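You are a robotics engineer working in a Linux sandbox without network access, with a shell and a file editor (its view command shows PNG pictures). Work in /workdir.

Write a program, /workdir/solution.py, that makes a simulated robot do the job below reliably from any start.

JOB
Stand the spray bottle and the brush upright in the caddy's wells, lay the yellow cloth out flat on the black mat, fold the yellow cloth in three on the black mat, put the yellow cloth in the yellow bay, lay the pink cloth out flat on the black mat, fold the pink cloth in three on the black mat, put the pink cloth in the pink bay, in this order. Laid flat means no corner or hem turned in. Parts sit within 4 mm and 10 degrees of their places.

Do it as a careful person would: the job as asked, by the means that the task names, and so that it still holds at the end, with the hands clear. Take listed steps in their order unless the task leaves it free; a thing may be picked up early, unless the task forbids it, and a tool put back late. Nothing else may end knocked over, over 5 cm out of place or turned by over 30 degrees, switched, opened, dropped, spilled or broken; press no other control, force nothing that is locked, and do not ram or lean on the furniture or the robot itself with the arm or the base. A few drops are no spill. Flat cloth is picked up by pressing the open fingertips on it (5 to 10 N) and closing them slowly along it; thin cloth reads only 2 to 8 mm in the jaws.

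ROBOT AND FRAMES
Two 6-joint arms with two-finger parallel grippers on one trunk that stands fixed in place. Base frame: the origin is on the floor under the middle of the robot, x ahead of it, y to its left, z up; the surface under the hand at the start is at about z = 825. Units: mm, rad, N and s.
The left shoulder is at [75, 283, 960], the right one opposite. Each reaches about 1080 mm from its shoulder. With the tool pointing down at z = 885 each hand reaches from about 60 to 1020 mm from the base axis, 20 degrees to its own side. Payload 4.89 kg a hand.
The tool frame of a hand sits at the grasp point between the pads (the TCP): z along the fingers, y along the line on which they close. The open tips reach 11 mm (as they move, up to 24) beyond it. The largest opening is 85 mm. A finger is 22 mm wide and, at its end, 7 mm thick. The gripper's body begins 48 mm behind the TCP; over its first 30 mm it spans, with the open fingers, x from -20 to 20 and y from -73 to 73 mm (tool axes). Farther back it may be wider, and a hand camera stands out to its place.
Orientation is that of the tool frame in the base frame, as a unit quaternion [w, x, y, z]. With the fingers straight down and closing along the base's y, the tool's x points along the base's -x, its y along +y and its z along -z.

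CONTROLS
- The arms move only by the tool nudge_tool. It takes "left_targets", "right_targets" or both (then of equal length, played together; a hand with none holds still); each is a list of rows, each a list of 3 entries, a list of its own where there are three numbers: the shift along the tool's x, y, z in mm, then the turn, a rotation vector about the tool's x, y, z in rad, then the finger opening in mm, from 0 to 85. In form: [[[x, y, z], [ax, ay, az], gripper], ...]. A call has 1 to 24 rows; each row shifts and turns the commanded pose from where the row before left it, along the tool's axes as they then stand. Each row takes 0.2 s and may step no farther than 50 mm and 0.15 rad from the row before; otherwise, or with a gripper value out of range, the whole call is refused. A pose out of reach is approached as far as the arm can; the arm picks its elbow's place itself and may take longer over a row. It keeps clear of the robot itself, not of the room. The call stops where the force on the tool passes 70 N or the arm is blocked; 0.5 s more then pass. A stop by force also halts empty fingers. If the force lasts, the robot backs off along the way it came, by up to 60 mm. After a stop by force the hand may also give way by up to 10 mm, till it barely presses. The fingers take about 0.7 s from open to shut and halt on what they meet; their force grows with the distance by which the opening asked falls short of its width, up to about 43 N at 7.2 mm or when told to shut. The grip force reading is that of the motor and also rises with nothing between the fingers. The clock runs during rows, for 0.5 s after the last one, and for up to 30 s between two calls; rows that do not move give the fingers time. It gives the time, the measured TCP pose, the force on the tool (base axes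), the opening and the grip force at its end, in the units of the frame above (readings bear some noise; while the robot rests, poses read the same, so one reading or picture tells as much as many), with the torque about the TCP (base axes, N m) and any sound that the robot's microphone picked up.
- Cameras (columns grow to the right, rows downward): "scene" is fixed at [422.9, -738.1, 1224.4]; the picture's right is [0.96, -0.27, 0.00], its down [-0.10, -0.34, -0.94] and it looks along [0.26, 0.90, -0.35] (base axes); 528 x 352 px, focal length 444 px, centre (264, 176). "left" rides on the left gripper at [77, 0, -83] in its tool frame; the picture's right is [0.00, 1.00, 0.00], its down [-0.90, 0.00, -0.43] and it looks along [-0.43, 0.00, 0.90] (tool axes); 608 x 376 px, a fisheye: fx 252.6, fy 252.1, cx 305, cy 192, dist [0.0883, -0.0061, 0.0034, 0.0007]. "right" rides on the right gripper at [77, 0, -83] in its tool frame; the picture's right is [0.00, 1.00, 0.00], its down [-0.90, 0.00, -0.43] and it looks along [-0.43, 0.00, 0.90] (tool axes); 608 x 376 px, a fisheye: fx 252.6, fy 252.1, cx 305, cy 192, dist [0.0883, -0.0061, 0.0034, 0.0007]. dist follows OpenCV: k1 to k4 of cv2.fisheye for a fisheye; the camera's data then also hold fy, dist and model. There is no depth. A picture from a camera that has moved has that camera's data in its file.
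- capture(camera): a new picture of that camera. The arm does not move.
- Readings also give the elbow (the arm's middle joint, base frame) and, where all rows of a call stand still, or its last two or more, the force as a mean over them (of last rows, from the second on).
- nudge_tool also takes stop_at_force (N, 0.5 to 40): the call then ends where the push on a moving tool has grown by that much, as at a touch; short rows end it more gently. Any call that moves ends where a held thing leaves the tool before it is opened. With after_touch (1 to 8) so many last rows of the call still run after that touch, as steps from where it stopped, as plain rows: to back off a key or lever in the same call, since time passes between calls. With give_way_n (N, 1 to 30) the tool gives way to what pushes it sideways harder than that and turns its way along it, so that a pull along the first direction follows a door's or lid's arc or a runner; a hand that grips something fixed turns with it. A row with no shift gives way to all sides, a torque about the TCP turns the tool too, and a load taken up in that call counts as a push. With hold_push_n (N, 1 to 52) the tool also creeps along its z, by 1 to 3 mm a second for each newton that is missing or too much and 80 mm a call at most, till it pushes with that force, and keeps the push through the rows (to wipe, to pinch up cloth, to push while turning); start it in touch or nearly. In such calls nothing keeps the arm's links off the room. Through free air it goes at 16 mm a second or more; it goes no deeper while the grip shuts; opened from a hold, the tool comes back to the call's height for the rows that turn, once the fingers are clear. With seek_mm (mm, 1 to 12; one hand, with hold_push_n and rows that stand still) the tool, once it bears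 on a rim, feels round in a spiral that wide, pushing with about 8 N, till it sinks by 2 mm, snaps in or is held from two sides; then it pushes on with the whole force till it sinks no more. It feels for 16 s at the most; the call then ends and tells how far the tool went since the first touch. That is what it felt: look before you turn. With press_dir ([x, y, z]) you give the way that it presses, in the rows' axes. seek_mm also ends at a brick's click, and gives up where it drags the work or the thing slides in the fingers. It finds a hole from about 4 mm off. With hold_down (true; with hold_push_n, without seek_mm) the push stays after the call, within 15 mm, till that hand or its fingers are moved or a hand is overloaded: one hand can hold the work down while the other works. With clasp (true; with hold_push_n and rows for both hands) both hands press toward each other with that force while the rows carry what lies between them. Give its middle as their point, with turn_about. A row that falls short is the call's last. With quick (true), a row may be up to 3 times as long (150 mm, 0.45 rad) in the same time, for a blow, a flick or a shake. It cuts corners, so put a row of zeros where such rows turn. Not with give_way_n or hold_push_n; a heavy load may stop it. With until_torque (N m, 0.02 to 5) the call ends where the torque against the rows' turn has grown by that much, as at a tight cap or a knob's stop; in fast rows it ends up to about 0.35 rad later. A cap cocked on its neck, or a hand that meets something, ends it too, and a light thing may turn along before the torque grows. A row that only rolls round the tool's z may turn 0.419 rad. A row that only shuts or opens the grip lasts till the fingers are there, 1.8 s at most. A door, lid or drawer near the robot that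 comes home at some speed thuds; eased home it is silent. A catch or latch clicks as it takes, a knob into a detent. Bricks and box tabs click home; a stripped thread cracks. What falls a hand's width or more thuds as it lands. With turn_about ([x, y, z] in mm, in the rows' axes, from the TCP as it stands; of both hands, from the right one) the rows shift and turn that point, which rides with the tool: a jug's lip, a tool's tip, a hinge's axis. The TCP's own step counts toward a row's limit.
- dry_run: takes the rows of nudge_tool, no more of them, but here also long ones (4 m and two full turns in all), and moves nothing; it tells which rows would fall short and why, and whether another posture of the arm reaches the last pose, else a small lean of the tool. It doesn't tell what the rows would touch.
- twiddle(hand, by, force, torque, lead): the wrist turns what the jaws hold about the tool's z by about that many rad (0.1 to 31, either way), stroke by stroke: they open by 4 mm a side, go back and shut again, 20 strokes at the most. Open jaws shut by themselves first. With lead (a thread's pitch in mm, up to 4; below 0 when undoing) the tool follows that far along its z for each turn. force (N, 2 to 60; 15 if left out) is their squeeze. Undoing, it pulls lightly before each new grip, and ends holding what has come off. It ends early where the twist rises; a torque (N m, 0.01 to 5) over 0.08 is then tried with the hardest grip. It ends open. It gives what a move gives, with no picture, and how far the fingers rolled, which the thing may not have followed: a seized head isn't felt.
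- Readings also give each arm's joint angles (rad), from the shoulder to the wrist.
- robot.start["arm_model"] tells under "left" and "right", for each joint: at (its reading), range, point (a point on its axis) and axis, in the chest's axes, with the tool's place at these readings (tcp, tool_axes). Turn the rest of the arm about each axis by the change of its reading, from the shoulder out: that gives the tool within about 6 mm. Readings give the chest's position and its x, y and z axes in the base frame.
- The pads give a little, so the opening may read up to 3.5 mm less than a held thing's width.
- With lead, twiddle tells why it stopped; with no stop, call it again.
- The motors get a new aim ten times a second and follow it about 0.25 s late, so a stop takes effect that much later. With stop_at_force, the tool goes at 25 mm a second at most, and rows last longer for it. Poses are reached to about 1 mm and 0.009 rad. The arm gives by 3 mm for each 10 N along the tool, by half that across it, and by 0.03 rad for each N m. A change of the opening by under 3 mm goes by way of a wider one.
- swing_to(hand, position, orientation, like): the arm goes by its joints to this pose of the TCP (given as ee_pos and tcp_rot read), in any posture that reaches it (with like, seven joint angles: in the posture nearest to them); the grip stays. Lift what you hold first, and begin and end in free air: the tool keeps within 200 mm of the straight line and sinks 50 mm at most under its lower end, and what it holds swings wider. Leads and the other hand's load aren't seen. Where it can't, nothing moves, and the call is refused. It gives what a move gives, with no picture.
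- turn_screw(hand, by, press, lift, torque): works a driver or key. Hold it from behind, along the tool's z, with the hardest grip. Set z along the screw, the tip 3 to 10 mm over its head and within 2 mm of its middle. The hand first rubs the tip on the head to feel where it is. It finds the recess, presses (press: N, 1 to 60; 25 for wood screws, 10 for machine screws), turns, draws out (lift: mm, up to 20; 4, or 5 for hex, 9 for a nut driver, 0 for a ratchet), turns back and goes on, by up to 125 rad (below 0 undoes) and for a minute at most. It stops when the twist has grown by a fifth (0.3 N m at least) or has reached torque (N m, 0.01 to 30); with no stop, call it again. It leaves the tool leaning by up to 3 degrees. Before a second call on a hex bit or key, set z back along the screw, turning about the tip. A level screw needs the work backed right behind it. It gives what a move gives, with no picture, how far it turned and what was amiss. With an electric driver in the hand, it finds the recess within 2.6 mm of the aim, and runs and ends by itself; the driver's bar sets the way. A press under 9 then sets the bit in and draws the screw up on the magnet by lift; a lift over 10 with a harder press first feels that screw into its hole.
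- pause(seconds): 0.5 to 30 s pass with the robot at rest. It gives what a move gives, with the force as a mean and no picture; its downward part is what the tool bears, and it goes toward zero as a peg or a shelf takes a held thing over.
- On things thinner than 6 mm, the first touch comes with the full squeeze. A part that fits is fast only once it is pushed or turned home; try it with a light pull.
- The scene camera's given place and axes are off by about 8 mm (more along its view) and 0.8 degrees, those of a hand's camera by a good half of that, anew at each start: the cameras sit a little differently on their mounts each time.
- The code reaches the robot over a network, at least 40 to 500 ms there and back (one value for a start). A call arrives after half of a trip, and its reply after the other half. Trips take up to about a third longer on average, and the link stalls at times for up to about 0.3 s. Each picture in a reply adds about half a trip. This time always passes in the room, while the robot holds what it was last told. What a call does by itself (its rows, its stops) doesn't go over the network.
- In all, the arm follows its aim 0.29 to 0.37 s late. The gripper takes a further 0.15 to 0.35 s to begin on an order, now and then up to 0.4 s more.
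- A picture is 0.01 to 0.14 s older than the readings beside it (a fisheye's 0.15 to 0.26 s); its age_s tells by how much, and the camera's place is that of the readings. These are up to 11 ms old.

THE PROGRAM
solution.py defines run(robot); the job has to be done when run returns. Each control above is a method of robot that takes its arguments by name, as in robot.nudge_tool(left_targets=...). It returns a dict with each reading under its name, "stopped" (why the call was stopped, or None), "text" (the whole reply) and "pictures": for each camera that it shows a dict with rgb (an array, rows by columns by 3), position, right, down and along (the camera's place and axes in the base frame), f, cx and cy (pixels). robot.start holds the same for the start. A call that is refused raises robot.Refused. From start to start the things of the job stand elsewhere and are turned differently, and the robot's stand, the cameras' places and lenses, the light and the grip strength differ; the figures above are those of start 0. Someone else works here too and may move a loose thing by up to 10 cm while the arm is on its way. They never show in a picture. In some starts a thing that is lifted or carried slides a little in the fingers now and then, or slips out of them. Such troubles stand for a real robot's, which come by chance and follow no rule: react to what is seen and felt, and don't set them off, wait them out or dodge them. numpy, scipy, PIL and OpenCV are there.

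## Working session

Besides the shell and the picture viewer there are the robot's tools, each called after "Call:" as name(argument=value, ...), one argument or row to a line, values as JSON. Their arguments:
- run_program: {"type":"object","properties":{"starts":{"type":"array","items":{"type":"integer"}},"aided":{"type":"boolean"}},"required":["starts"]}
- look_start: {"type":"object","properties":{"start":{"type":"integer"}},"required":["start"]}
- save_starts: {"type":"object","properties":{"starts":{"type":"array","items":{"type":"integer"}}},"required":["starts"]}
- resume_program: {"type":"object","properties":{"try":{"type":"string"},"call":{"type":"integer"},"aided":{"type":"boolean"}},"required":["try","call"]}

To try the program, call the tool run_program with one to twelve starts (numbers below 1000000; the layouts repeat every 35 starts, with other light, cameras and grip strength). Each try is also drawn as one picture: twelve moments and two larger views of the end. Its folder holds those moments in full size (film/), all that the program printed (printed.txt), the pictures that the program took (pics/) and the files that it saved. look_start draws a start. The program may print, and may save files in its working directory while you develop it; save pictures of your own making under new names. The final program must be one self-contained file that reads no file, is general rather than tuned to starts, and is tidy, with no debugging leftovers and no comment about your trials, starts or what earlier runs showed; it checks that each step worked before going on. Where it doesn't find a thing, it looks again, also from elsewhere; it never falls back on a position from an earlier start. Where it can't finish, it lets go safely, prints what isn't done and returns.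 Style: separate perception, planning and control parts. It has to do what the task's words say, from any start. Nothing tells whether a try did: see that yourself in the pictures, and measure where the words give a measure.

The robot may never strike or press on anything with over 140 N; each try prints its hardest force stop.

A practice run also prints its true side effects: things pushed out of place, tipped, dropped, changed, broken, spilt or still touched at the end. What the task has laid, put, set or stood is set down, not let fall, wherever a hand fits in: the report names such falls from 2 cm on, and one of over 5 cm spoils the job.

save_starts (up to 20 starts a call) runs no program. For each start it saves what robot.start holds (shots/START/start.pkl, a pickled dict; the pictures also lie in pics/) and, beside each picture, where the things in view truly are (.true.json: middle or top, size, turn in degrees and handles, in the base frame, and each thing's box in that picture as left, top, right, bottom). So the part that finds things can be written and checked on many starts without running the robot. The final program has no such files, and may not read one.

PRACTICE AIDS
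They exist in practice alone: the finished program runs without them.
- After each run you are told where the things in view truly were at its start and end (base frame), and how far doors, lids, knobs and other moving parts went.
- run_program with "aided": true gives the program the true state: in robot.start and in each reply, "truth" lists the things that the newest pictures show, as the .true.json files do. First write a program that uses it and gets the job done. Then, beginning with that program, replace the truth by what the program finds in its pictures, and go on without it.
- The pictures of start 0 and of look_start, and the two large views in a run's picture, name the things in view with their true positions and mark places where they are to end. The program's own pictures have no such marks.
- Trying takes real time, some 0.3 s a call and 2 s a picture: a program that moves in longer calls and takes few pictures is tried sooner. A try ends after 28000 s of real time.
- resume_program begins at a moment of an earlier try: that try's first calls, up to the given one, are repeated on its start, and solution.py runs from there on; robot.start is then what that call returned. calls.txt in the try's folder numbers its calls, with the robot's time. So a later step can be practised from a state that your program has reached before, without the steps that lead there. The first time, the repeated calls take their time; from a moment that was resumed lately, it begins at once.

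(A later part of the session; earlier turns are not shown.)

View /workdir/dev/v.png

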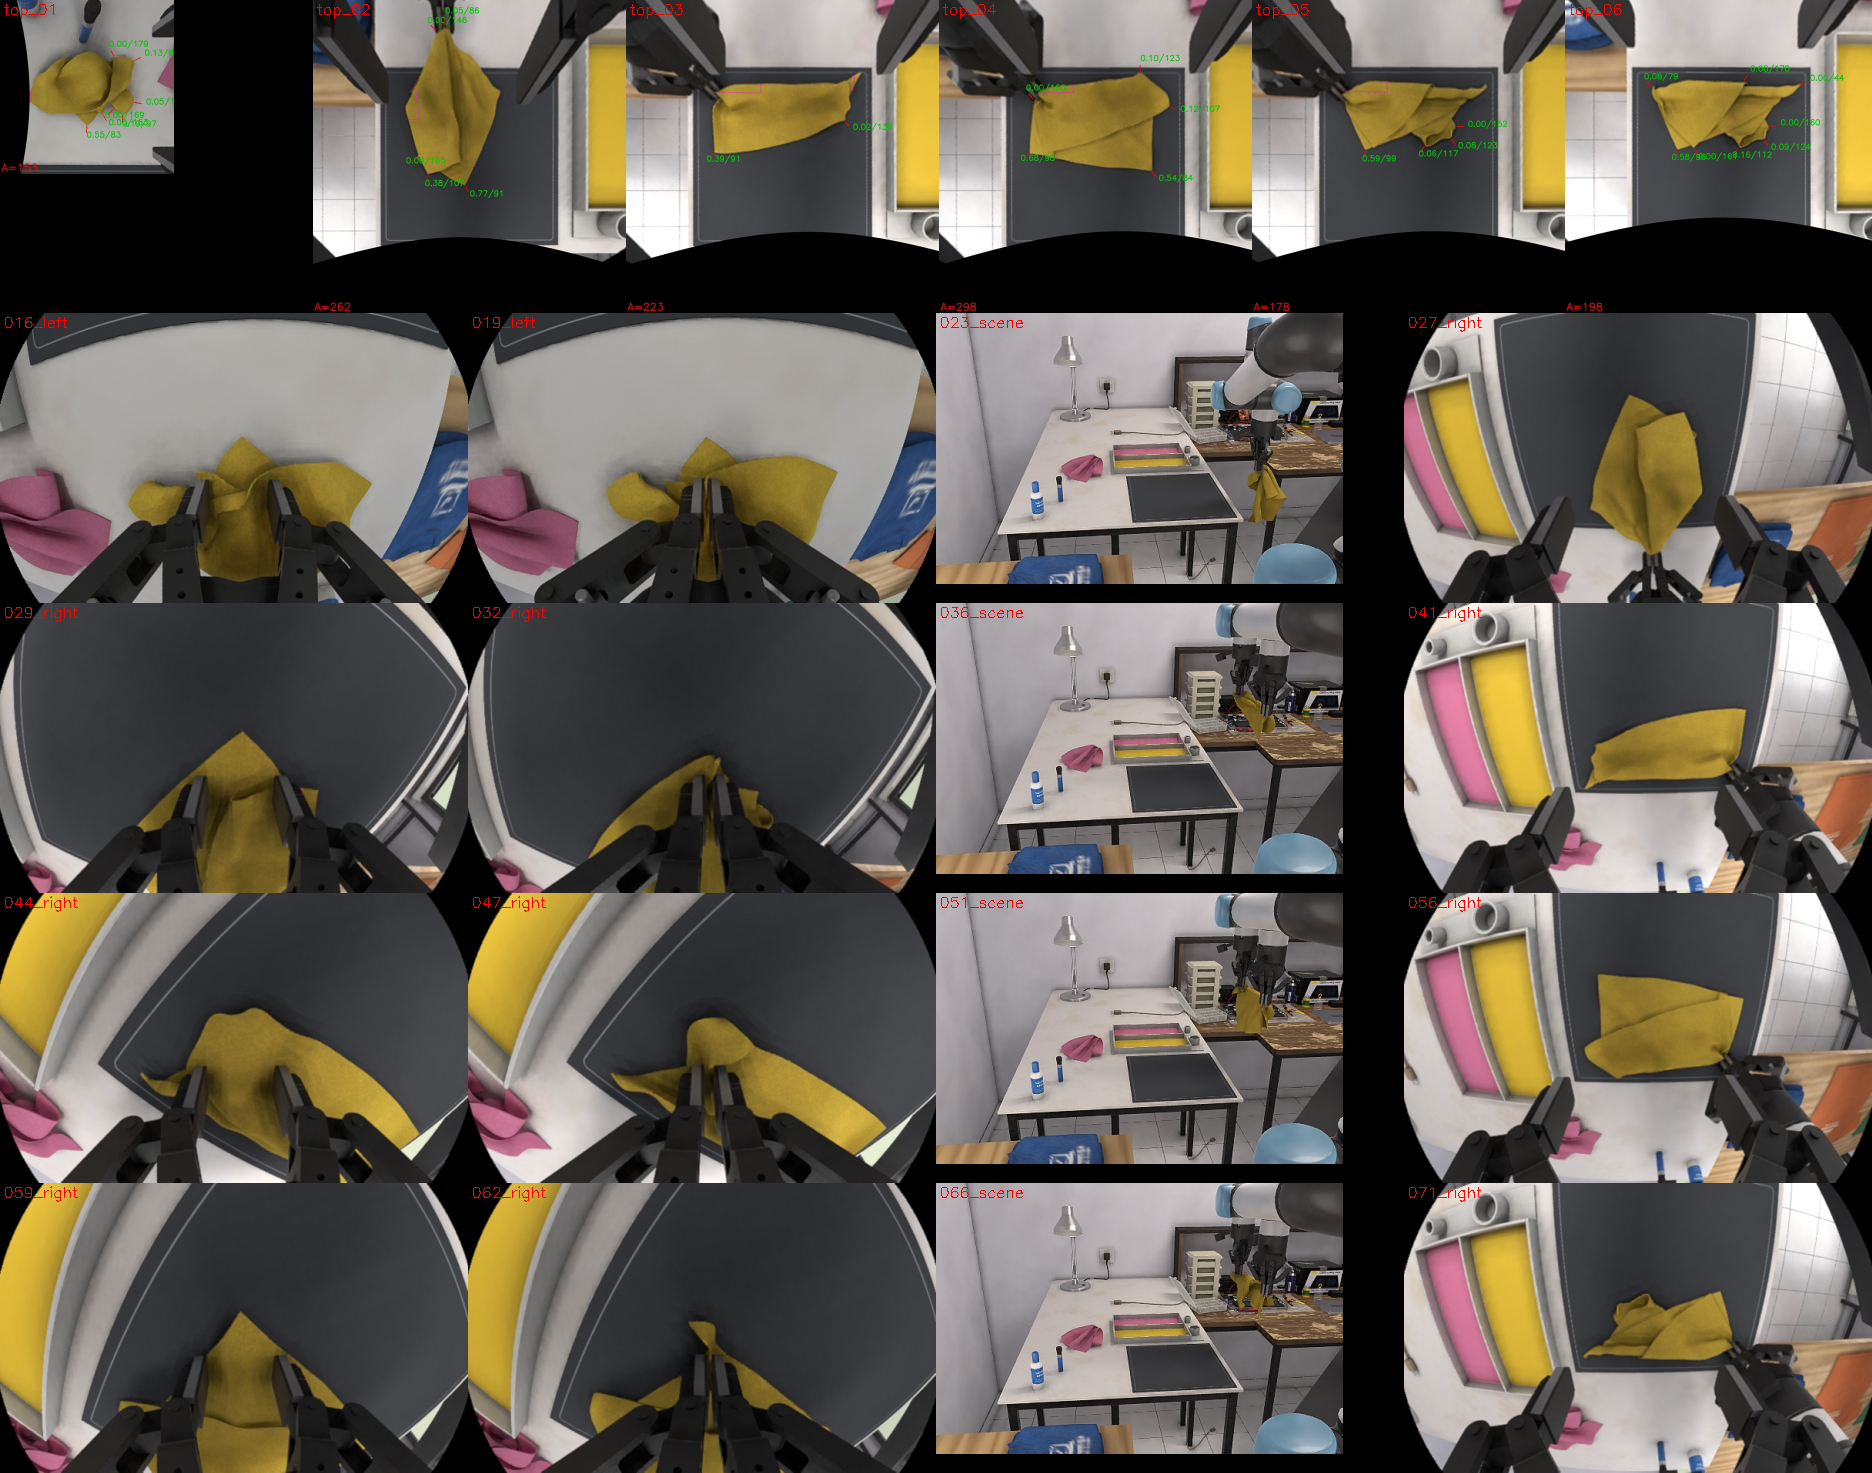

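```bash
cd /workdir && ls && wc -l src/*.py dev/*.py && cat src/a_geometry.py src/e_arms.py src/g_control.py
```

```text
__pycache__
dev
pics
runs
shots
solution.py
src
start0
   92 src/a_geometry.py
  168 src/b_camera.py
   73 src/d_cloth.py
   39 src/e_arms.py
   87 src/g_control.py
   37 dev/cam.py
   34 dev/dbg.py
   33 dev/e1.py
   17 dev/e2.py
   38 dev/e3.py
   51 dev/e4.py
   53 dev/e5.py
   66 dev/lib0.py
   84 dev/lib1.py
   12 dev/mont.py
   16 dev/summ.py
    9 dev/summ2.py
   12 dev/t1.py
    4 dev/t2.py
   12 dev/t3.py
   37 dev/x1.py
   61 dev/x2.py
   23 dev/x3.py
 1058 total
from collections import namedtuple

import cv2
import numpy as np
from scipy.ndimage import gaussian_filter1d, map_coordinates
from scipy.optimize import least_squares
from scipy.spatial.transform import Rotation

# ----------------------------------------------------------------------------
# Known sizes (mm) and shared geometry
# ----------------------------------------------------------------------------

LEFT, RIGHT = HANDS = ("left", "right")
TABLE_Z = 825.0
MAT_SIDE, MAT_THICKNESS = 306.0, 2.0
TIP = 24.0                      # nearly shut fingertips reach this far beyond the TCP
OPEN = 85.0
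UP = np.array([0.0, 0.0, 1.0])

deg = np.radians
UPRIGHT = np.zeros(2)

# A hand's place, the heading that its camera looks toward, its opening and the lean of its
# fingers (a level vector: the way they point, as long as the angle). None: as before.
Pose = namedtuple("Pose", "p yaw grip lean", defaults=(None,) * 4)


class Failed(Exception):
    """A step that could not be done."""


def unit(v):
    v = np.asarray(v, float)
    return v / max(np.linalg.norm(v), 1e-9)


def norm(v):
    return np.linalg.norm(v, axis=-1)


def cross2(a, b):
    return a[..., 0] * b[..., 1] - a[..., 1] * b[..., 0]


def perp(v):
    return np.array([-v[1], v[0]])


def heading(v):
    return np.arctan2(v[1], v[0])


def direction(angle):
    return np.array([np.cos(angle), np.sin(angle)])


def wrap(angle, around=0.0, period=2 * np.pi):
    return around + (angle - around + period / 2) % period - period / 2


def spin(angle):
    return Rotation.from_euler("z", angle).as_matrix()


def tool_axes(pose):
    tilt = Rotation.from_rotvec([pose.lean[1], -pose.lean[0], 0.0]).as_matrix()
    return tilt @ spin(pose.yaw) @ np.diag([-1.0, 1.0, -1.0])


def yaw_and_lean(axes):
    lean = unit(axes[:2, 2]) * np.arccos(np.clip(-axes[2, 2], -1, 1))
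    level = Rotation.from_rotvec([lean[1], -lean[0], 0.0]).as_matrix().T @ axes
    return heading(-level[:, 0]), lean


def blend(a, b, t):
    return Pose(*(x + (y - x) * t for x, y in zip(a, b)))


class Frame:
    """A level frame: u and v lie along a surface, h is the height over it."""

    def __init__(self, origin, yaw):
        self.origin, self.yaw, self.axes = np.array(origin, float), yaw, spin(yaw)

    def world(self, uv, h=0.0):
        uv = np.asarray(uv, float)[..., :2]
        local = np.concatenate([uv, np.broadcast_to(h, uv.shape[:-1])[..., None]], -1)
        return self.origin + local @ self.axes.T

    def local(self, p):
        return (np.asarray(p, float) - self.origin) @ self.axes


# ----------------------------------------------------------------------------
# Planning: what the arms can reach
# ----------------------------------------------------------------------------

SHOULDER = {LEFT: np.array([60.0, 420.0, 960.0]), RIGHT: np.array([60.0, -420.0, 960.0])}
SIDE = {LEFT: 1.0, RIGHT: -1.0}
ARM_LENGTH, WRIST_OFFSET, WRIST_LINK, HAND_LENGTH = 795.0, 127.0, 100.0, 242.0
ROLL_RANGE = deg(160)


def arm_heading(hand, p):
    """Heading of the arm's plane with the hand at p: the middle of the wrist's roll."""
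    out = (p - SHOULDER[hand])[:2]
    return heading(out) + SIDE[hand] * np.arcsin(min(WRIST_OFFSET / norm(out), 1))


def outward(hand, p):
    return unit((p - SHOULDER[hand])[:2])


def stretch(hand, p, lean):
    """Distance from the shoulder to the wrist."""
    along = tool_axes(Pose(p, 0.0, OPEN, lean))[:, 2]
    wrist = p - HAND_LENGTH * along
    ahead = np.r_[direction(arm_heading(hand, wrist)), 0.0]
    across = np.cross(UP, ahead)
    link = unit(np.cross(along, across))
    return norm(wrist - WRIST_LINK * link + SIDE[hand] * WRIST_OFFSET * across - SHOULDER[hand])


def lean_to_reach(hand, p, toward=None):
    """The least lean, outward or along a given way, that brings p within reach."""
    toward = outward(hand, p) if toward is None else toward
    for angle in deg(np.arange(0, 56, 2.0)):
        if stretch(hand, p, angle * toward) <= ARM_LENGTH:
            break
    return angle * toward


# ----------------------------------------------------------------------------
# Control: the two hands
# ----------------------------------------------------------------------------

MAX_ROWS = 24


class Hands:
    """Moves the hands to poses in the base frame and keeps the latest readings."""

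    def __init__(self, robot):
        self.robot, self.reading = robot, robot.start
        self.aim = {h: self._measured(h, min(self.width(h), OPEN)) for h in HANDS}
        self.mount_error = {h: np.zeros(6) for h in HANDS}

    def pos(self, hand):
        return np.array(self.reading[hand + "_ee_pos"], float)

    def axes(self, hand):
        w, x, y, z = self.reading[hand + "_tcp_rot"]
        return Rotation.from_quat([x, y, z, w]).as_matrix()

    def width(self, hand):
        return float(self.reading[hand + "_gripper_width"])

    def force(self, hand):
        return np.array(self.reading[hand + "_ft_force"], float)

    def look(self, hand):
        picture = self.robot.capture(camera=hand)["pictures"][hand]
        return View(picture, hand, self.width(hand), self.mount_error[hand])

    def move(self, goals, step=45.0, turn=0.14, rest=0, **options):
        """Takes each hand through its poses, both in step. False if the move ended early."""
        goals = {h: [g] if isinstance(g, Pose) else list(g) for h, g in goals.items()}
        at = {h: self.aim[h] for h in goals}
        paths = {h: [] for h in goals}
        for leg in range(max(len(g) for g in goals.values())):
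            to = {h: Pose(*(old if new is None else new for old, new in zip(at[h], g[min(leg, len(g) - 1)])))
                  for h, g in goals.items()}
            rows = int(np.ceil(max(self._rows_needed(at[h], to[h], step, turn) for h in goals)))
            for h in goals:
                paths[h] += [blend(at[h], to[h], k / rows)._replace(grip=to[h].grip) for k in range(1, rows + 1)]
            at = to
        return self.play({h: path + path[-1:] * rest for h, path in paths.items()}, **options)

    @staticmethod
    def _rows_needed(a, b, step, turn):
        return max(norm(b.p - a.p) / step, np.hypot(b.yaw - a.yaw, norm(b.lean - a.lean)) / turn, 1)

    def play(self, paths, **options):
        for first in range(0, len(next(iter(paths.values()))), MAX_ROWS):
            part = {h: path[first:first + MAX_ROWS] for h, path in paths.items()}
            rows = {h + "_targets": self._rows(h, path) for h, path in part.items()}
            self.reading = self.robot.nudge_tool(**rows, **options)
            arrived = [self._follow(h, path[-1], options) for h, path in part.items()]
            if self.reading["stopped"] or not all(arrived):
                DEBUG_stop(self, part, arrived)
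                return False
        return True

    def _rows(self, hand, path):
        rows, last = [], self.aim[hand]
        for pose in path:
            back = tool_axes(last).T
            turn = Rotation.from_matrix(back @ tool_axes(pose)).as_rotvec()
            rows.append([(back @ (pose.p - last.p)).tolist(), turn.tolist(), float(np.clip(pose.grip, 0, OPEN))])
            last = pose
        return rows

    def _measured(self, hand, grip):
        yaw, lean = yaw_and_lean(self.axes(hand))
        return Pose(self.pos(hand), wrap(yaw, arm_heading(hand, self.pos(hand))), grip, lean)

    def _follow(self, hand, end, options):
        """Keeps the aim in step with the robot's commanded pose. False if the hand fell short."""
        here = self._measured(hand, end.grip)
        askew = Rotation.from_matrix(tool_axes(end).T @ self.axes(hand)).magnitude()
        pressed = "hold_push_n" in options
        arrived = (norm(end.p - here.p) < 7.0 or pressed) and askew < 0.06
        if self.reading["stopped"] or not arrived:
            self.aim[hand] = end._replace(p=here.p) if askew < 0.02 else here
        else:
            self.aim[hand] = end._replace(p=here.p) if pressed else end
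        return arrived
```

```bash
cd /workdir && cat src/b_camera.py src/d_cloth.py
```

```text
# ----------------------------------------------------------------------------
# Perception: cameras
# ----------------------------------------------------------------------------

class View:
    """A fisheye picture of a hand's camera with its projection."""

    def __init__(self, picture, hand, opening, mount_error=np.zeros(6)):
        self.rgb, self.hand, self.opening = np.asarray(picture["rgb"], np.uint8), hand, opening
        self.focal = np.array([picture["f"], picture.get("fy", picture["f"])])
        self.centre = np.array([picture["cx"], picture["cy"]])
        self.dist = np.asarray(picture.get("dist", np.zeros(4)), float)
        self._given_place = np.array(picture["position"], float)
        self._given_axes = np.array([picture[k] for k in ("right", "down", "along")], float)
        self.correct(mount_error)

    def correct(self, mount_error):
        """Applies the camera's shift and turn on its mount, both in its own axes."""
        self.place = self._given_place + mount_error[:3] @ self._given_axes
        self.axes = Rotation.from_rotvec(mount_error[3:]).as_matrix().T @ self._given_axes

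    def _bend(self, angle):
        return 1 + sum(k * angle ** (2 * i + 2) for i, k in enumerate(self.dist))

    def project(self, points):
        q = (np.asarray(points, float) - self.place) @ self.axes.T
        radius = np.maximum(np.hypot(q[..., 0], q[..., 1]), 1e-9)
        angle = np.arctan2(radius, q[..., 2])
        return q[..., :2] * (angle * self._bend(angle) / radius)[..., None] * self.focal + self.centre

    def ray(self, pixels):
        m = (np.asarray(pixels, float) - self.centre) / self.focal
        bent = np.maximum(norm(m), 1e-9)
        angle = bent
        for _ in range(12):
            angle = bent / self._bend(angle)
        sideways = m * (np.sin(angle) / bent)[..., None]
        return np.concatenate([sideways, np.cos(angle)[..., None]], -1) @ self.axes

    def on_plane(self, pixels, z):
        ray = self.ray(pixels)
        return self.place + ray * (z - self.place[2]) / ray[..., 2:]

    def sees(self, pixels):
        """Whether pixels lie in the picture and clear of the hand's own fingers."""
        x, y = pixels[..., 0], pixels[..., 1]
        height, width = self.rgb.shape[:2]
        m = (pixels - self.centre) / self.focal
        inside = (x > 2) & (x < width - 3) & (y > 2) & (y < height - 3) & (norm(m) < 1.18)
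        side, below = np.abs(m[..., 0]), m[..., 1] - 0.10
        gap = self.opening / 250.0
        finger = (below > 0) & (side > gap - 0.09) & (side < gap + 0.2 + 1.35 * below)
        return inside & ~finger & (below < 0.52)

    def sample(self, points, image):
        """The image's values where the points show, and whether they do."""
        pixels = self.project(points)
        values = map_coordinates(image, [pixels[..., 1], pixels[..., 0]], order=1, mode="nearest")
        return values, self.sees(pixels)

    def grey(self):
        return cv2.cvtColor(self.rgb, cv2.COLOR_RGB2GRAY).astype(np.float32)

    def from_above(self, frame, grid, h=0.0):
        """The picture redrawn on a grid of a level plane, and where that is valid."""
        pixels = self.project(frame.world(grid, h)).astype(np.float32)
        return cv2.remap(self.rgb, pixels[..., 0], pixels[..., 1], cv2.INTER_CUBIC), self.sees(pixels)


def square_grid(centre, half, step):
    """Points of a square, as a picture seen from above: u to the right, v upward."""
    ticks = np.arange(-half + step / 2, half, step)
    return np.stack(np.meshgrid(centre[0] + ticks, centre[1] - ticks), -1)


def rectangle_rim(size, spacing, margin):
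    """Points along a rectangle's sides, their outward normals and the sides' distances."""
    points, normals = [], []
    for k in range(4):
        normal = np.round(direction(k * np.pi / 2))
        out, along = size[k % 2] / 2, size[1 - k % 2] / 2 - margin
        for t in np.arange(-along, along + 1e-6, spacing):
            points.append(normal * out + perp(normal) * t)
            normals.append(normal)
    return np.array(points), np.array(normals)


def find_edges(view, image, frame, points, normals, reach, least, h=0.0):
    """Pixels near the points where the image rises most along the normals, and which were found."""
    step = 0.25
    offsets = np.arange(-reach - 2, reach + 2 + step / 2, step)
    profile, seen = view.sample(frame.world(points[:, None] + normals[:, None] * offsets[:, None], h), image)
    slope = gaussian_filter1d(profile, 3, axis=1, order=1, mode="nearest")
    best = np.clip(np.argmax(slope[:, 8:-8], 1) + 8, 8, len(offsets) - 9)
    window = best[:, None] + np.arange(-8, 9)
    rows = np.arange(len(points))[:, None]
    weight = np.maximum(slope[rows, window] - 0.5 * slope[rows, best[:, None]], 0) + 1e-9
    found = (offsets[window] * weight).sum(1) / weight.sum(1)
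    rise = profile[rows, window][:, -1] - profile[rows, window][:, 0]
    good = seen.all(1) & (rise > least) & (np.abs(found) < reach - step)
    return view.project(frame.world(points + normals * found[:, None], h)), good


# ----------------------------------------------------------------------------
# Perception: the mat, and the cameras' mounts measured on it
# ----------------------------------------------------------------------------

def find_mat(views):
    """The frame of the dark square with a bright rim, roughly; None if there is none."""
    step, best = 4.0, (0.0, None)
    grid = square_grid((0, 0), 520, step)
    inner, outer = (int(round(s / step)) | 1 for s in (MAT_SIDE - 10, MAT_SIDE + 26))
    for yaw in deg(np.arange(-90, 0, 3.0)):
        frame = Frame([600, 0, TABLE_Z + MAT_THICKNESS], yaw)
        dark, bright, count = np.zeros((3,) + grid.shape[:2], np.float32)
        for view in views:
            rgb, seen = view.from_above(frame, grid)
            white = np.percentile(view.grey(), 85)
            value, spread = rgb.max(-1), np.ptp(rgb, axis=-1)
            dark += seen & (value < 0.6 * white) & (value > 0.08 * white) & (spread < 0.2 * white)
            bright += seen & (rgb.min(-1) > 0.6 * white)
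            count += seen
        dark, bright = dark / np.maximum(count, 1), bright / np.maximum(count, 1)
        total = lambda image, size: cv2.boxFilter(image, -1, (size, size), normalize=False)
        rim = (total(bright, outer) - total(bright, inner + 4)) / (outer ** 2 - (inner + 4) ** 2)
        score = total(dark - bright, inner) / inner ** 2 + 0.5 * rim
        index = np.unravel_index(np.argmax(score), score.shape)
        if score[index] > best[0]:
            best = (score[index], Frame(frame.world(grid[index]), yaw))
    return best[1] if best[0] > 0.85 else None


def fit_mounts(views, mat):
    """Fits the mat's place and both cameras' mount errors to the mat's edges in the views.

    Returns the mat's frame, the mount errors by hand and the edges' scatter in mm.
    """
    points, normals = rectangle_rim((MAT_SIDE, MAT_SIDE), 6.0, 12.0)
    images = [np.sqrt(view.grey()) for view in views]
    spread = np.r_[[4.0] * 3, [0.008] * 3]

    def unpack(x):
        mounts = {LEFT: x[4:10] * spread, RIGHT: x[10:16] * spread}
        for view in views:
            view.correct(mounts[view.hand])
        return Frame([x[0], x[1], mat.origin[2]], x[2] / 100), mounts

    def misses(x, edges):
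        frame, _ = unpack(x)
        parts = []
        for view, (pixels, good) in zip(views, edges):
            at = view.on_plane(pixels[good], frame.origin[2])
            miss = (frame.local(at)[:, :2] * normals[good]).sum(1) - MAT_SIDE / 2
            scale = norm(at - view.place) ** 2 / (view.place[2] - frame.origin[2]) / 250
            parts.append(miss / scale - x[3])
        return np.concatenate(parts)

    x = np.r_[mat.origin[:2], mat.yaw * 100, np.zeros(13)]
    for reach in (16.0, 6.0, 3.0, 2.0):
        frame, _ = unpack(x)
        edges = [find_edges(v, image, frame, points, normals, reach, 1.5) for v, image in zip(views, images)]
        x = least_squares(lambda x: np.r_[misses(x, edges), x[3], 0.3 * x[4:]], x,
                          loss="cauchy", f_scale=reach / 4).x
    left_over = misses(x, edges)
    frame, mounts = unpack(x)
    return frame, mounts, (np.median(np.abs(left_over)) if len(left_over) > 200 else np.inf)


# ----------------------------------------------------------------------------
# Perception: cloth
# ----------------------------------------------------------------------------

HUES = {"yellow": (17, 35, 125), "pink": (150, 178, 65)}      # hue from, hue to, least saturation
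Corner = namedtuple("Corner", "at inward angle sharpness")


def colour_mask(rgb, colour):
    hue, saturation, value = cv2.split(cv2.cvtColor(rgb, cv2.COLOR_RGB2HSV))
    low, high, least = HUES[colour]
    return (hue > low) & (hue < high) & (saturation > least) & (value > 35)


class Outline:
    """The rim of a cloth seen from above: points a millimetre apart, anticlockwise."""

    def __init__(self, points, hidden):
        self.points, self.hidden = points, hidden
        twice = cross2(points, np.roll(points, -1, 0))
        self.area = twice.sum() / 2
        self.centre = ((points + np.roll(points, -1, 0)) * twice[:, None]).sum(0) / (3 * twice.sum())
        self.corners = self._corners()

    def _corners(self):
        """The points that stick out, each rated by how much it looks like a cut corner."""
        p, n = self.points, len(self.points)
        before, after = p - np.roll(p, 9, 0), np.roll(p, -9, 0) - p
        turn = np.arctan2(cross2(before, after), (before * after).sum(1))
        corners = []
        for i in np.flatnonzero(turn > deg(30)):
            near = np.arange(i - 12, i + 13) % n
            if turn[i] < turn[near].max() or self.hidden[near].any():
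                continue
            (m0, d0, e0), (m1, d1, e1) = (fit_line(p[(i + s * np.arange(4, 23)) % n]) for s in (-1, 1))
            meet = m0 + d0 * cross2(m1 - m0, d1) / cross2(d0, d1) if abs(cross2(d0, d1)) > 0.15 else m0
            angle = np.degrees(np.arccos(np.clip(d0 @ d1, -1, 1)))
            rounding = max(norm(p[near] - meet).min() - 1, 0)
            sharpness = np.exp(-((angle - 90) / 25) ** 2 - (rounding / 2) ** 2 - (e0 + e1) ** 2)
            corners.append(Corner(p[i], unit(unit(perp(after[i])) + unit(perp(before[i]))), angle, sharpness))
        return corners


def fit_line(points):
    """Middle, direction (first to last point) and scatter of points along a line."""
    middle = points.mean(0)
    along = np.linalg.svd(points - middle, full_matrices=False)[2][0]
    along = along * np.sign(along @ (points[-1] - points[0]))
    return middle, along, cross2(points - middle, along).std()


def find_cloth(view, mat, colour, allowed, centre=(0, 0), half=270, h=1.0):
    """The outline of the largest patch of the colour within allowed(u, v); None if there is none."""
    step = 0.5
    grid = square_grid(centre, half, step)
    rgb, seen = view.from_above(mat, grid, h)
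    seen &= allowed(grid[..., 0], grid[..., 1])
    mask = cv2.morphologyEx((colour_mask(rgb, colour) & seen).astype(np.uint8), cv2.MORPH_OPEN, np.ones((3, 3)))
    rims = cv2.findContours(mask, cv2.RETR_EXTERNAL, cv2.CHAIN_APPROX_NONE)[0]
    rim = max(rims, key=cv2.contourArea, default=None)
    if rim is None or cv2.contourArea(rim) * step ** 2 < 1500:
        return None
    cols, rows = rim[:, 0].T
    unseen = cv2.dilate(np.pad(~seen, 1, constant_values=True).astype(np.uint8), np.ones((5, 5)))[1:-1, 1:-1]
    points = gaussian_filter1d(grid[rows, cols], 1.5, axis=0, mode="wrap")
    length = np.r_[0, np.cumsum(norm(np.diff(points, axis=0)))]
    even = np.arange(0, length[-1], 1.0)
    hidden = np.interp(even, length, unseen[rows, cols]) > 0
    outline = Outline(np.stack([np.interp(even, length, points[:, k]) for k in (0, 1)], 1), hidden)
    DEBUG_outline(rgb, grid, outline)
    return outline
```

```bash
cd /workdir && cat dev/dbg.py dev/x3.py dev/e5.py dev/build.sh dev/mont.py
```

```text
import time, json, os
T0 = time.time()
def truth(r, name):
    for t in r.get('truth') or []:
        if t['name'] == name: return t
def log(*a):
    with open('log.txt', 'a') as f: print(*a, file=f)
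def say(H, tag, *hs):
    r = H.reading
    log(tag, 't', r['t'], *[f"{h[0]} {r[h + '_ee_pos']} F{r[h + '_ft_force']} w{r[h + '_gripper_width']}" for h in hs], 'wall %.0f' % (time.time() - T0))
def load_view(f, hand=None, opening=85, mount=np.zeros(6)):
    p = json.load(open(f[:-4] + '.json')); p['rgb'] = cv2.imread(f)[..., ::-1].copy()
    return View(p, hand or ('left' if 'left' in f else 'right'), opening, mount)
np.set_printoptions(precision=2, suppress=True, linewidth=160)
_n = [0]
def DEBUG_outline(rgb, grid, o, tag=''):
    img = np.ascontiguousarray(rgb[..., ::-1]); step = grid[0, 1, 0] - grid[0, 0, 0]
    px = lambda p: (int((p[0] - grid[0, 0, 0]) / step), int((grid[0, 0, 1] - p[1]) / step))
    for p in o.points[o.hidden]: cv2.circle(img, px(p), 1, (255, 0, 255))
    for k in o.corners:
        cv2.line(img, px(k.at - 3 * k.inward), px(k.at - 14 * k.inward), (0, 0, 255), 2)
        cv2.putText(img, '%.2f/%d' % (k.sharpness, k.angle), px(k.at - 22 * k.inward), 0, 0.9, (0, 200, 0), 2)
    cv2.putText(img, 'A=%d' % (o.area / 100), (5, img.shape[0] - 10), 0, 1.2, (0, 0, 255), 2)
    _n[0] += 1
    cv2.imwrite('top_%02d%s.jpg' % (_n[0], tag), img)

def DEBUG_stop(H, part, arrived):
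    st = H.reading['stopped']
    if st and 'as much as was asked' in st: return
    log('  !! SHORT', st, *[(h, p[-1].p.round(), round(float(np.degrees(p[-1].yaw))), H.pos(h), round(float(np.degrees(H.aim[h].yaw)))) for h, p in part.items()], H.reading['text'].split('chest axes')[-1][50:])
def variant(robot):
    x = round(float(robot.start['pictures']['left']['position'][0]))
    return {517: 0, 485: 1, 482: 2, 483: 2, 305: 3, 545: 4, 477: 5}.get(x, 0)
def yaw_for(M, axis, pref):
    return wrap(M.yaw + heading(axis) - np.pi / 2, pref, np.pi)
free = lambda u, v: (u > -175) & ((u < 178) | (v > 200))
def calibrate(H, robot):
    views = [View(robot.start['pictures'][h], h, OPEN) for h in HANDS]
    M = find_mat(views)
    W = M.world
    H.move({LEFT: Pose(W((-40, 60), 230), deg(45)), RIGHT: Pose(W((150, -330), 230), deg(-30))}); views.append(H.look(LEFT))
    H.move({LEFT: Pose(W((0, -50), 130), deg(-120))}, turn=0.148); views.append(H.look(LEFT))
    H.move({LEFT: Pose(W((-100, 300), 230), deg(-45)), RIGHT: Pose(W((60, 0), 230))}); views.append(H.look(RIGHT))
    H.move({RIGHT: Pose(W((-50, 0), 130), deg(120))}, turn=0.148); views.append(H.look(RIGHT))
    M, H.mount_error, sc = fit_mounts(views, M)
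    log('mat', M.origin, np.degrees(M.yaw), H.mount_error, sc); say(H, 'cal')
    return M
def tip_at(w): return np.interp(w, [0, 20, 40, 60, 85], [24, 24.2, 22.8, 19, 11])
def pinch(H, M, goals, w=40, n=8, push=8, pics=True):
    W = M.world
    H.move({h: [Pose(W(p, TIP + 50), y, w), Pose(W(p, tip_at(w) + 1))] for h, (p, y) in goals.items()}); say(H, ' down', *goals)
    for h in goals:
        if pics: H.look(h)
        a = H.aim[h]
        H.play({h: [a] * 3 + [a._replace(grip=g, p=a.p + [0.03 * (k % 2), 0, 0]) for k, g in enumerate(np.r_[np.linspace(w, 0, n + 1)[1:], 0, 0, 0], 1)]}, hold_push_n=push); say(H, ' closed', h)
        if pics: H.look(h)
def run(robot):
    H = Hands(robot)
    M = calibrate(H, robot); W = M.world
    k = variant(robot)
    across = k % 2; w, inset = ((40, 36), (50, 42))[k // 2 % 2]
    log('across', across, 'inset', inset, 'w', w)
    def grab(h, c, pref):
        y = yaw_for(M, perp(c.inward) if across else c.inward, pref)
        log('  grab', h, c.at, c.inward, c.sharpness, 'yaw', np.degrees(y).round())
        pinch(H, M, {h: (c.at + inset * c.inward, y)}, w)
        return y - heading(c.inward)
    H.move({LEFT: Pose(W((40, 280), 130), deg(-45)), RIGHT: Pose(W((200, -300), 250), deg(45))})
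    o = find_cloth(H.look(LEFT), M, 'yellow', free, (0, 290), 150, -1)
    c = max(o.corners, key=lambda c: c.sharpness - c.at[0] / 200)
    offL = grab(LEFT, c, deg(-20))
    p = M.local(H.pos(LEFT))
    yl = wrap(offL + deg(-90), deg(-20))
    H.move({LEFT: [Pose(W(p + [0, -60, 0], 250)), Pose(W((-40, -100), 390), yl), Pose(W((-40, -250), 390)), Pose(W((-40, -250), 120))]}); robot.capture(camera='scene')
    H.move({LEFT: [Pose(W((-40, -50), 70)), Pose(W((-40, 190), 45))], RIGHT: [Pose(), Pose(W((0, -200), 200))]}, step=35); say(H, 'laid', LEFT)
    H.move({RIGHT: Pose(W((-20, 0), 150), deg(45), 85)})
    o = find_cloth(H.look(RIGHT), M, 'yellow', free)
    a = M.local(H.pos(LEFT))[:2]
    log([(int(norm(c.at - a)), round(float(c.sharpness), 2)) for c in o.corners])
    for rep in range(3):
        cs = [c for c in o.corners if 180 < norm(c.at - a) < 265]
        if not cs:
            i = np.argmin(np.abs(norm(o.points - a) - 215) - 0.01 * o.points[:, 0]); cs = [Corner(o.points[i], unit(perp(o.points[(i + 9) % len(o.points)] - o.points[i - 9])), 180, 0)]
        c = max(cs, key=lambda c: c.sharpness + 0.05 - abs(norm(c.at - a) - 230) / 1000)
        offR = grab(RIGHT, c, deg(45))
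        pl, pr = M.local(H.pos(LEFT)), M.local(H.pos(RIGHT)); span = norm(pl - pr); log('span', span)
        yl, yr = wrap(offL + deg(-45), deg(-20)), wrap(offR + deg(-135), deg(45))
        path = {LEFT: [], RIGHT: []}; m0 = (pl + pr)[:2] / 2; a0 = heading(pr - pl)
        y0 = {h: H.aim[h].yaw for h in HANDS}
        for t in (0.25, 0.5, 0.75, 1):
            m = m0 * (1 - t * t) + np.array([0, -230]) * t * t; d = direction(a0 * (1 - t)) * span / 2
            path[LEFT].append(Pose(W(m - d, 40 + 250 * min(1, 1.6 * t)), y0[LEFT] * (1 - t) + t * yl))
            path[RIGHT].append(Pose(W(m + d, 40 + 250 * min(1, 1.6 * t)), y0[RIGHT] * (1 - t) + t * yr))
        H.move(path); say(H, 'up', LEFT, RIGHT)
        H.move({RIGHT: Pose(W((span / 2 + 50, -230), 290))}, step=5, stop_at_force=2); say(H, 'taut', LEFT, RIGHT)
        span = norm(H.pos(LEFT) - H.pos(RIGHT)) - 6; log('span', span)
        robot.capture(camera='scene')
        H.move({h: [Pose(W((s * span / 2, -230), 130)), Pose(W((s * span / 2, -40), 60)), Pose(W((s * span / 2, 105), 28))] for h, s in ((LEFT, -1), (RIGHT, 1))}, step=35)
        say(H, 'laid', LEFT, RIGHT)
        H.move({RIGHT: Pose(grip=w)})
        H.move({RIGHT: [Pose(W((span / 2, 105), 120)), Pose(W((40, 20), 190), deg(45), 85)]})
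        o = find_cloth(H.look(RIGHT), M, 'yellow', free)
        a = M.local(H.pos(LEFT))[:2]
        log([(int(norm(c.at - a)), round(float(c.sharpness), 2)) for c in o.corners])
        if o.area > 48000 or H.width(LEFT) < 1: break
    H.move({LEFT: Pose(grip=w)})
    H.move({LEFT: [Pose(W((-span / 2, 105), 120)), Pose(W((-100, 300), 230))], RIGHT: [Pose(), Pose(W((0, 50), 210))]})
    o = find_cloth(H.look(RIGHT), M, 'yellow', free); say(H, 'end')
    log(truth(robot.capture(camera='scene'), 'yellow cloth'))
#!/bin/bash
# build.sh files... : experiment build
cd /workdir; cat "$@" > solution.py; python3 -m py_compile solution.py && date
import sys,cv2,numpy as np,glob,os
# mont.py out cols scale files...
out,cols,sc=sys.argv[1],int(sys.argv[2]),float(sys.argv[3])
ims=[]
for f in sys.argv[4:]:
    im=cv2.imread(f); im=cv2.resize(im,None,fx=sc,fy=sc,interpolation=cv2.INTER_CUBIC if sc>1 else cv2.INTER_AREA)
    cv2.putText(im,os.path.basename(f)[:-4],(3,14),0,0.5,(0,0,255),1); ims.append(im)
H=max(i.shape[0] for i in ims);W=max(i.shape[1] for i in ims)
rows=(len(ims)+cols-1)//cols
M=np.zeros((rows*H,cols*W,3),np.uint8)
for k,i in enumerate(ims): M[k//cols*H:k//cols*H+i.shape[0],k%cols*W:k%cols*W+i.shape[1]]=i
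cv2.imwrite(out,M)
```

View /workdir/start0/pics/000_scene.png

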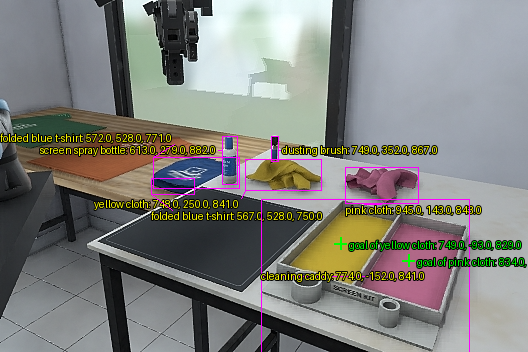

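```bash
cd /workdir && ls runs | tail -30; ls shots/0 shots/0/pics; cat shots/0/pics/*scene*.true.json | head -c 3000
```

```text
003_start3
004_start0
005_start0
006_start15
006_start42
006_start7
007_start112
007_start147
007_start182
007_start42
007_start7
007_start77
008_start112
008_start42
008_start7
008_start77
shots/0:
pics
start.pkl

shots/0/pics:
000_left.json
000_left.png
000_left.true.json
000_right.json
000_right.png
000_right.true.json
000_scene.json
000_scene.png
000_scene.true.json
{"time_s": 0.0, "things": [{"name": "screen spray bottle", "centre": [613.0, 279.0, 882.0], "size": [34.0, 34.0, 114.0], "yaw": 19.0, "tilt": 0, "foot_top_z": [825.0, 939.0], "box": [222, 136, 237, 184]}, {"name": "dusting brush", "centre": [749.0, 352.0, 867.0], "size": [19.0, 19.0, 85.0], "yaw": -40.0, "tilt": 0, "foot_top_z": [825.0, 910.0], "box": [271, 136, 278, 161]}, {"name": "yellow cloth", "centre": [748.0, 250.0, 841.0], "corners": [[829.0, 225.0, 836.0], [697.0, 320.0, 829.0], [656.0, 303.0, 826.0], [767.0, 170.0, 833.0]], "top_z": 874.0, "box": [245, 159, 321, 190]}, {"name": "black mat", "top": [541.0, 42.0, 827.0], "size": [306.0, 306.0], "yaw": -135.0}, {"name": "yellow bay", "top": [749.0, -93.0, 829.0], "size": [114.0, 280.0], "yaw": -45.0}, {"name": "pink cloth", "centre": [945.0, 143.0, 843.0], "corners": [[1048.0, 145.0, 841.0], [929.0, 243.0, 826.0], [869.0, 169.0, 842.0], [921.0, 54.0, 837.0]], "top_z": 876.0, "box": [345, 167, 418, 203]}, {"name": "pink bay", "top": [834.0, -177.0, 829.0], "size": [114.0, 280.0], "yaw": -45.0}, {"name": "folded blue t-shirt", "centre": [572.0, 528.0, 771.0], "size": [215.0, 244.0, 21.0], "yaw": -44.0, "tilt": 0, "foot_top_z": [761.0, 781.0], "box": [153, 157, 239, 188]}, {"name": "folded blue t-shirt", "centre": [567.0,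 528.0, 750.0], "size": [215.0, 244.0, 21.0], "yaw": -46.0, "tilt": 0, "foot_top_z": [738.0, 762.0], "box": [151, 178, 194, 194]}, {"name": "cleaning caddy", "centre": [774.0, -152.0, 841.0], "size": [244.0, 338.0, 32.0], "yaw": -45.0, "tilt": 0, "foot_top_z": [825.0, 857.0], "box": [261, 199, 469, 352]}]}
```

```bash
cd /workdir && ls runs/007_start7 runs/008_start7 | head -40; python3 dev/mont.py /tmp/m.jpg 6 0.27 runs/008_start7/top_0[1-6].jpg runs/008_start77/top_0[1-6].jpg runs/008_start112/top_0[1-6].jpg runs/007_start7/top_0[1-6].jpg; grep -h "grab\|span\|closed" runs/008_start7/log.txt | cut -c1-150
```

```text
runs/007_start7:
calls.txt
film
film.png
pics
printed.txt
solution.py
top_01.jpg

runs/008_start7:
calls.txt
film
film.png
log.txt
pics
printed.txt
solution.py
top_01.jpg
top_02.jpg
  grab left [ -0.67 225.04] [0.06 1.  ] 0.7438014421544671 yaw -48.0
 closed t 38.6 l [728.4, 225.5, 853.3] F[-1.1, 0.0, 7.0] w2.9 wall 90
  grab right [34.55 94.67] [-0.6  0.8] 0 yaw -8.0
 closed t 62.6 r [634.9, 118.0, 876.9] F[-2.2, -4.3, 7.4] w0.0 wall 211
span 99.77499686795281
span 458.0700270433332
```

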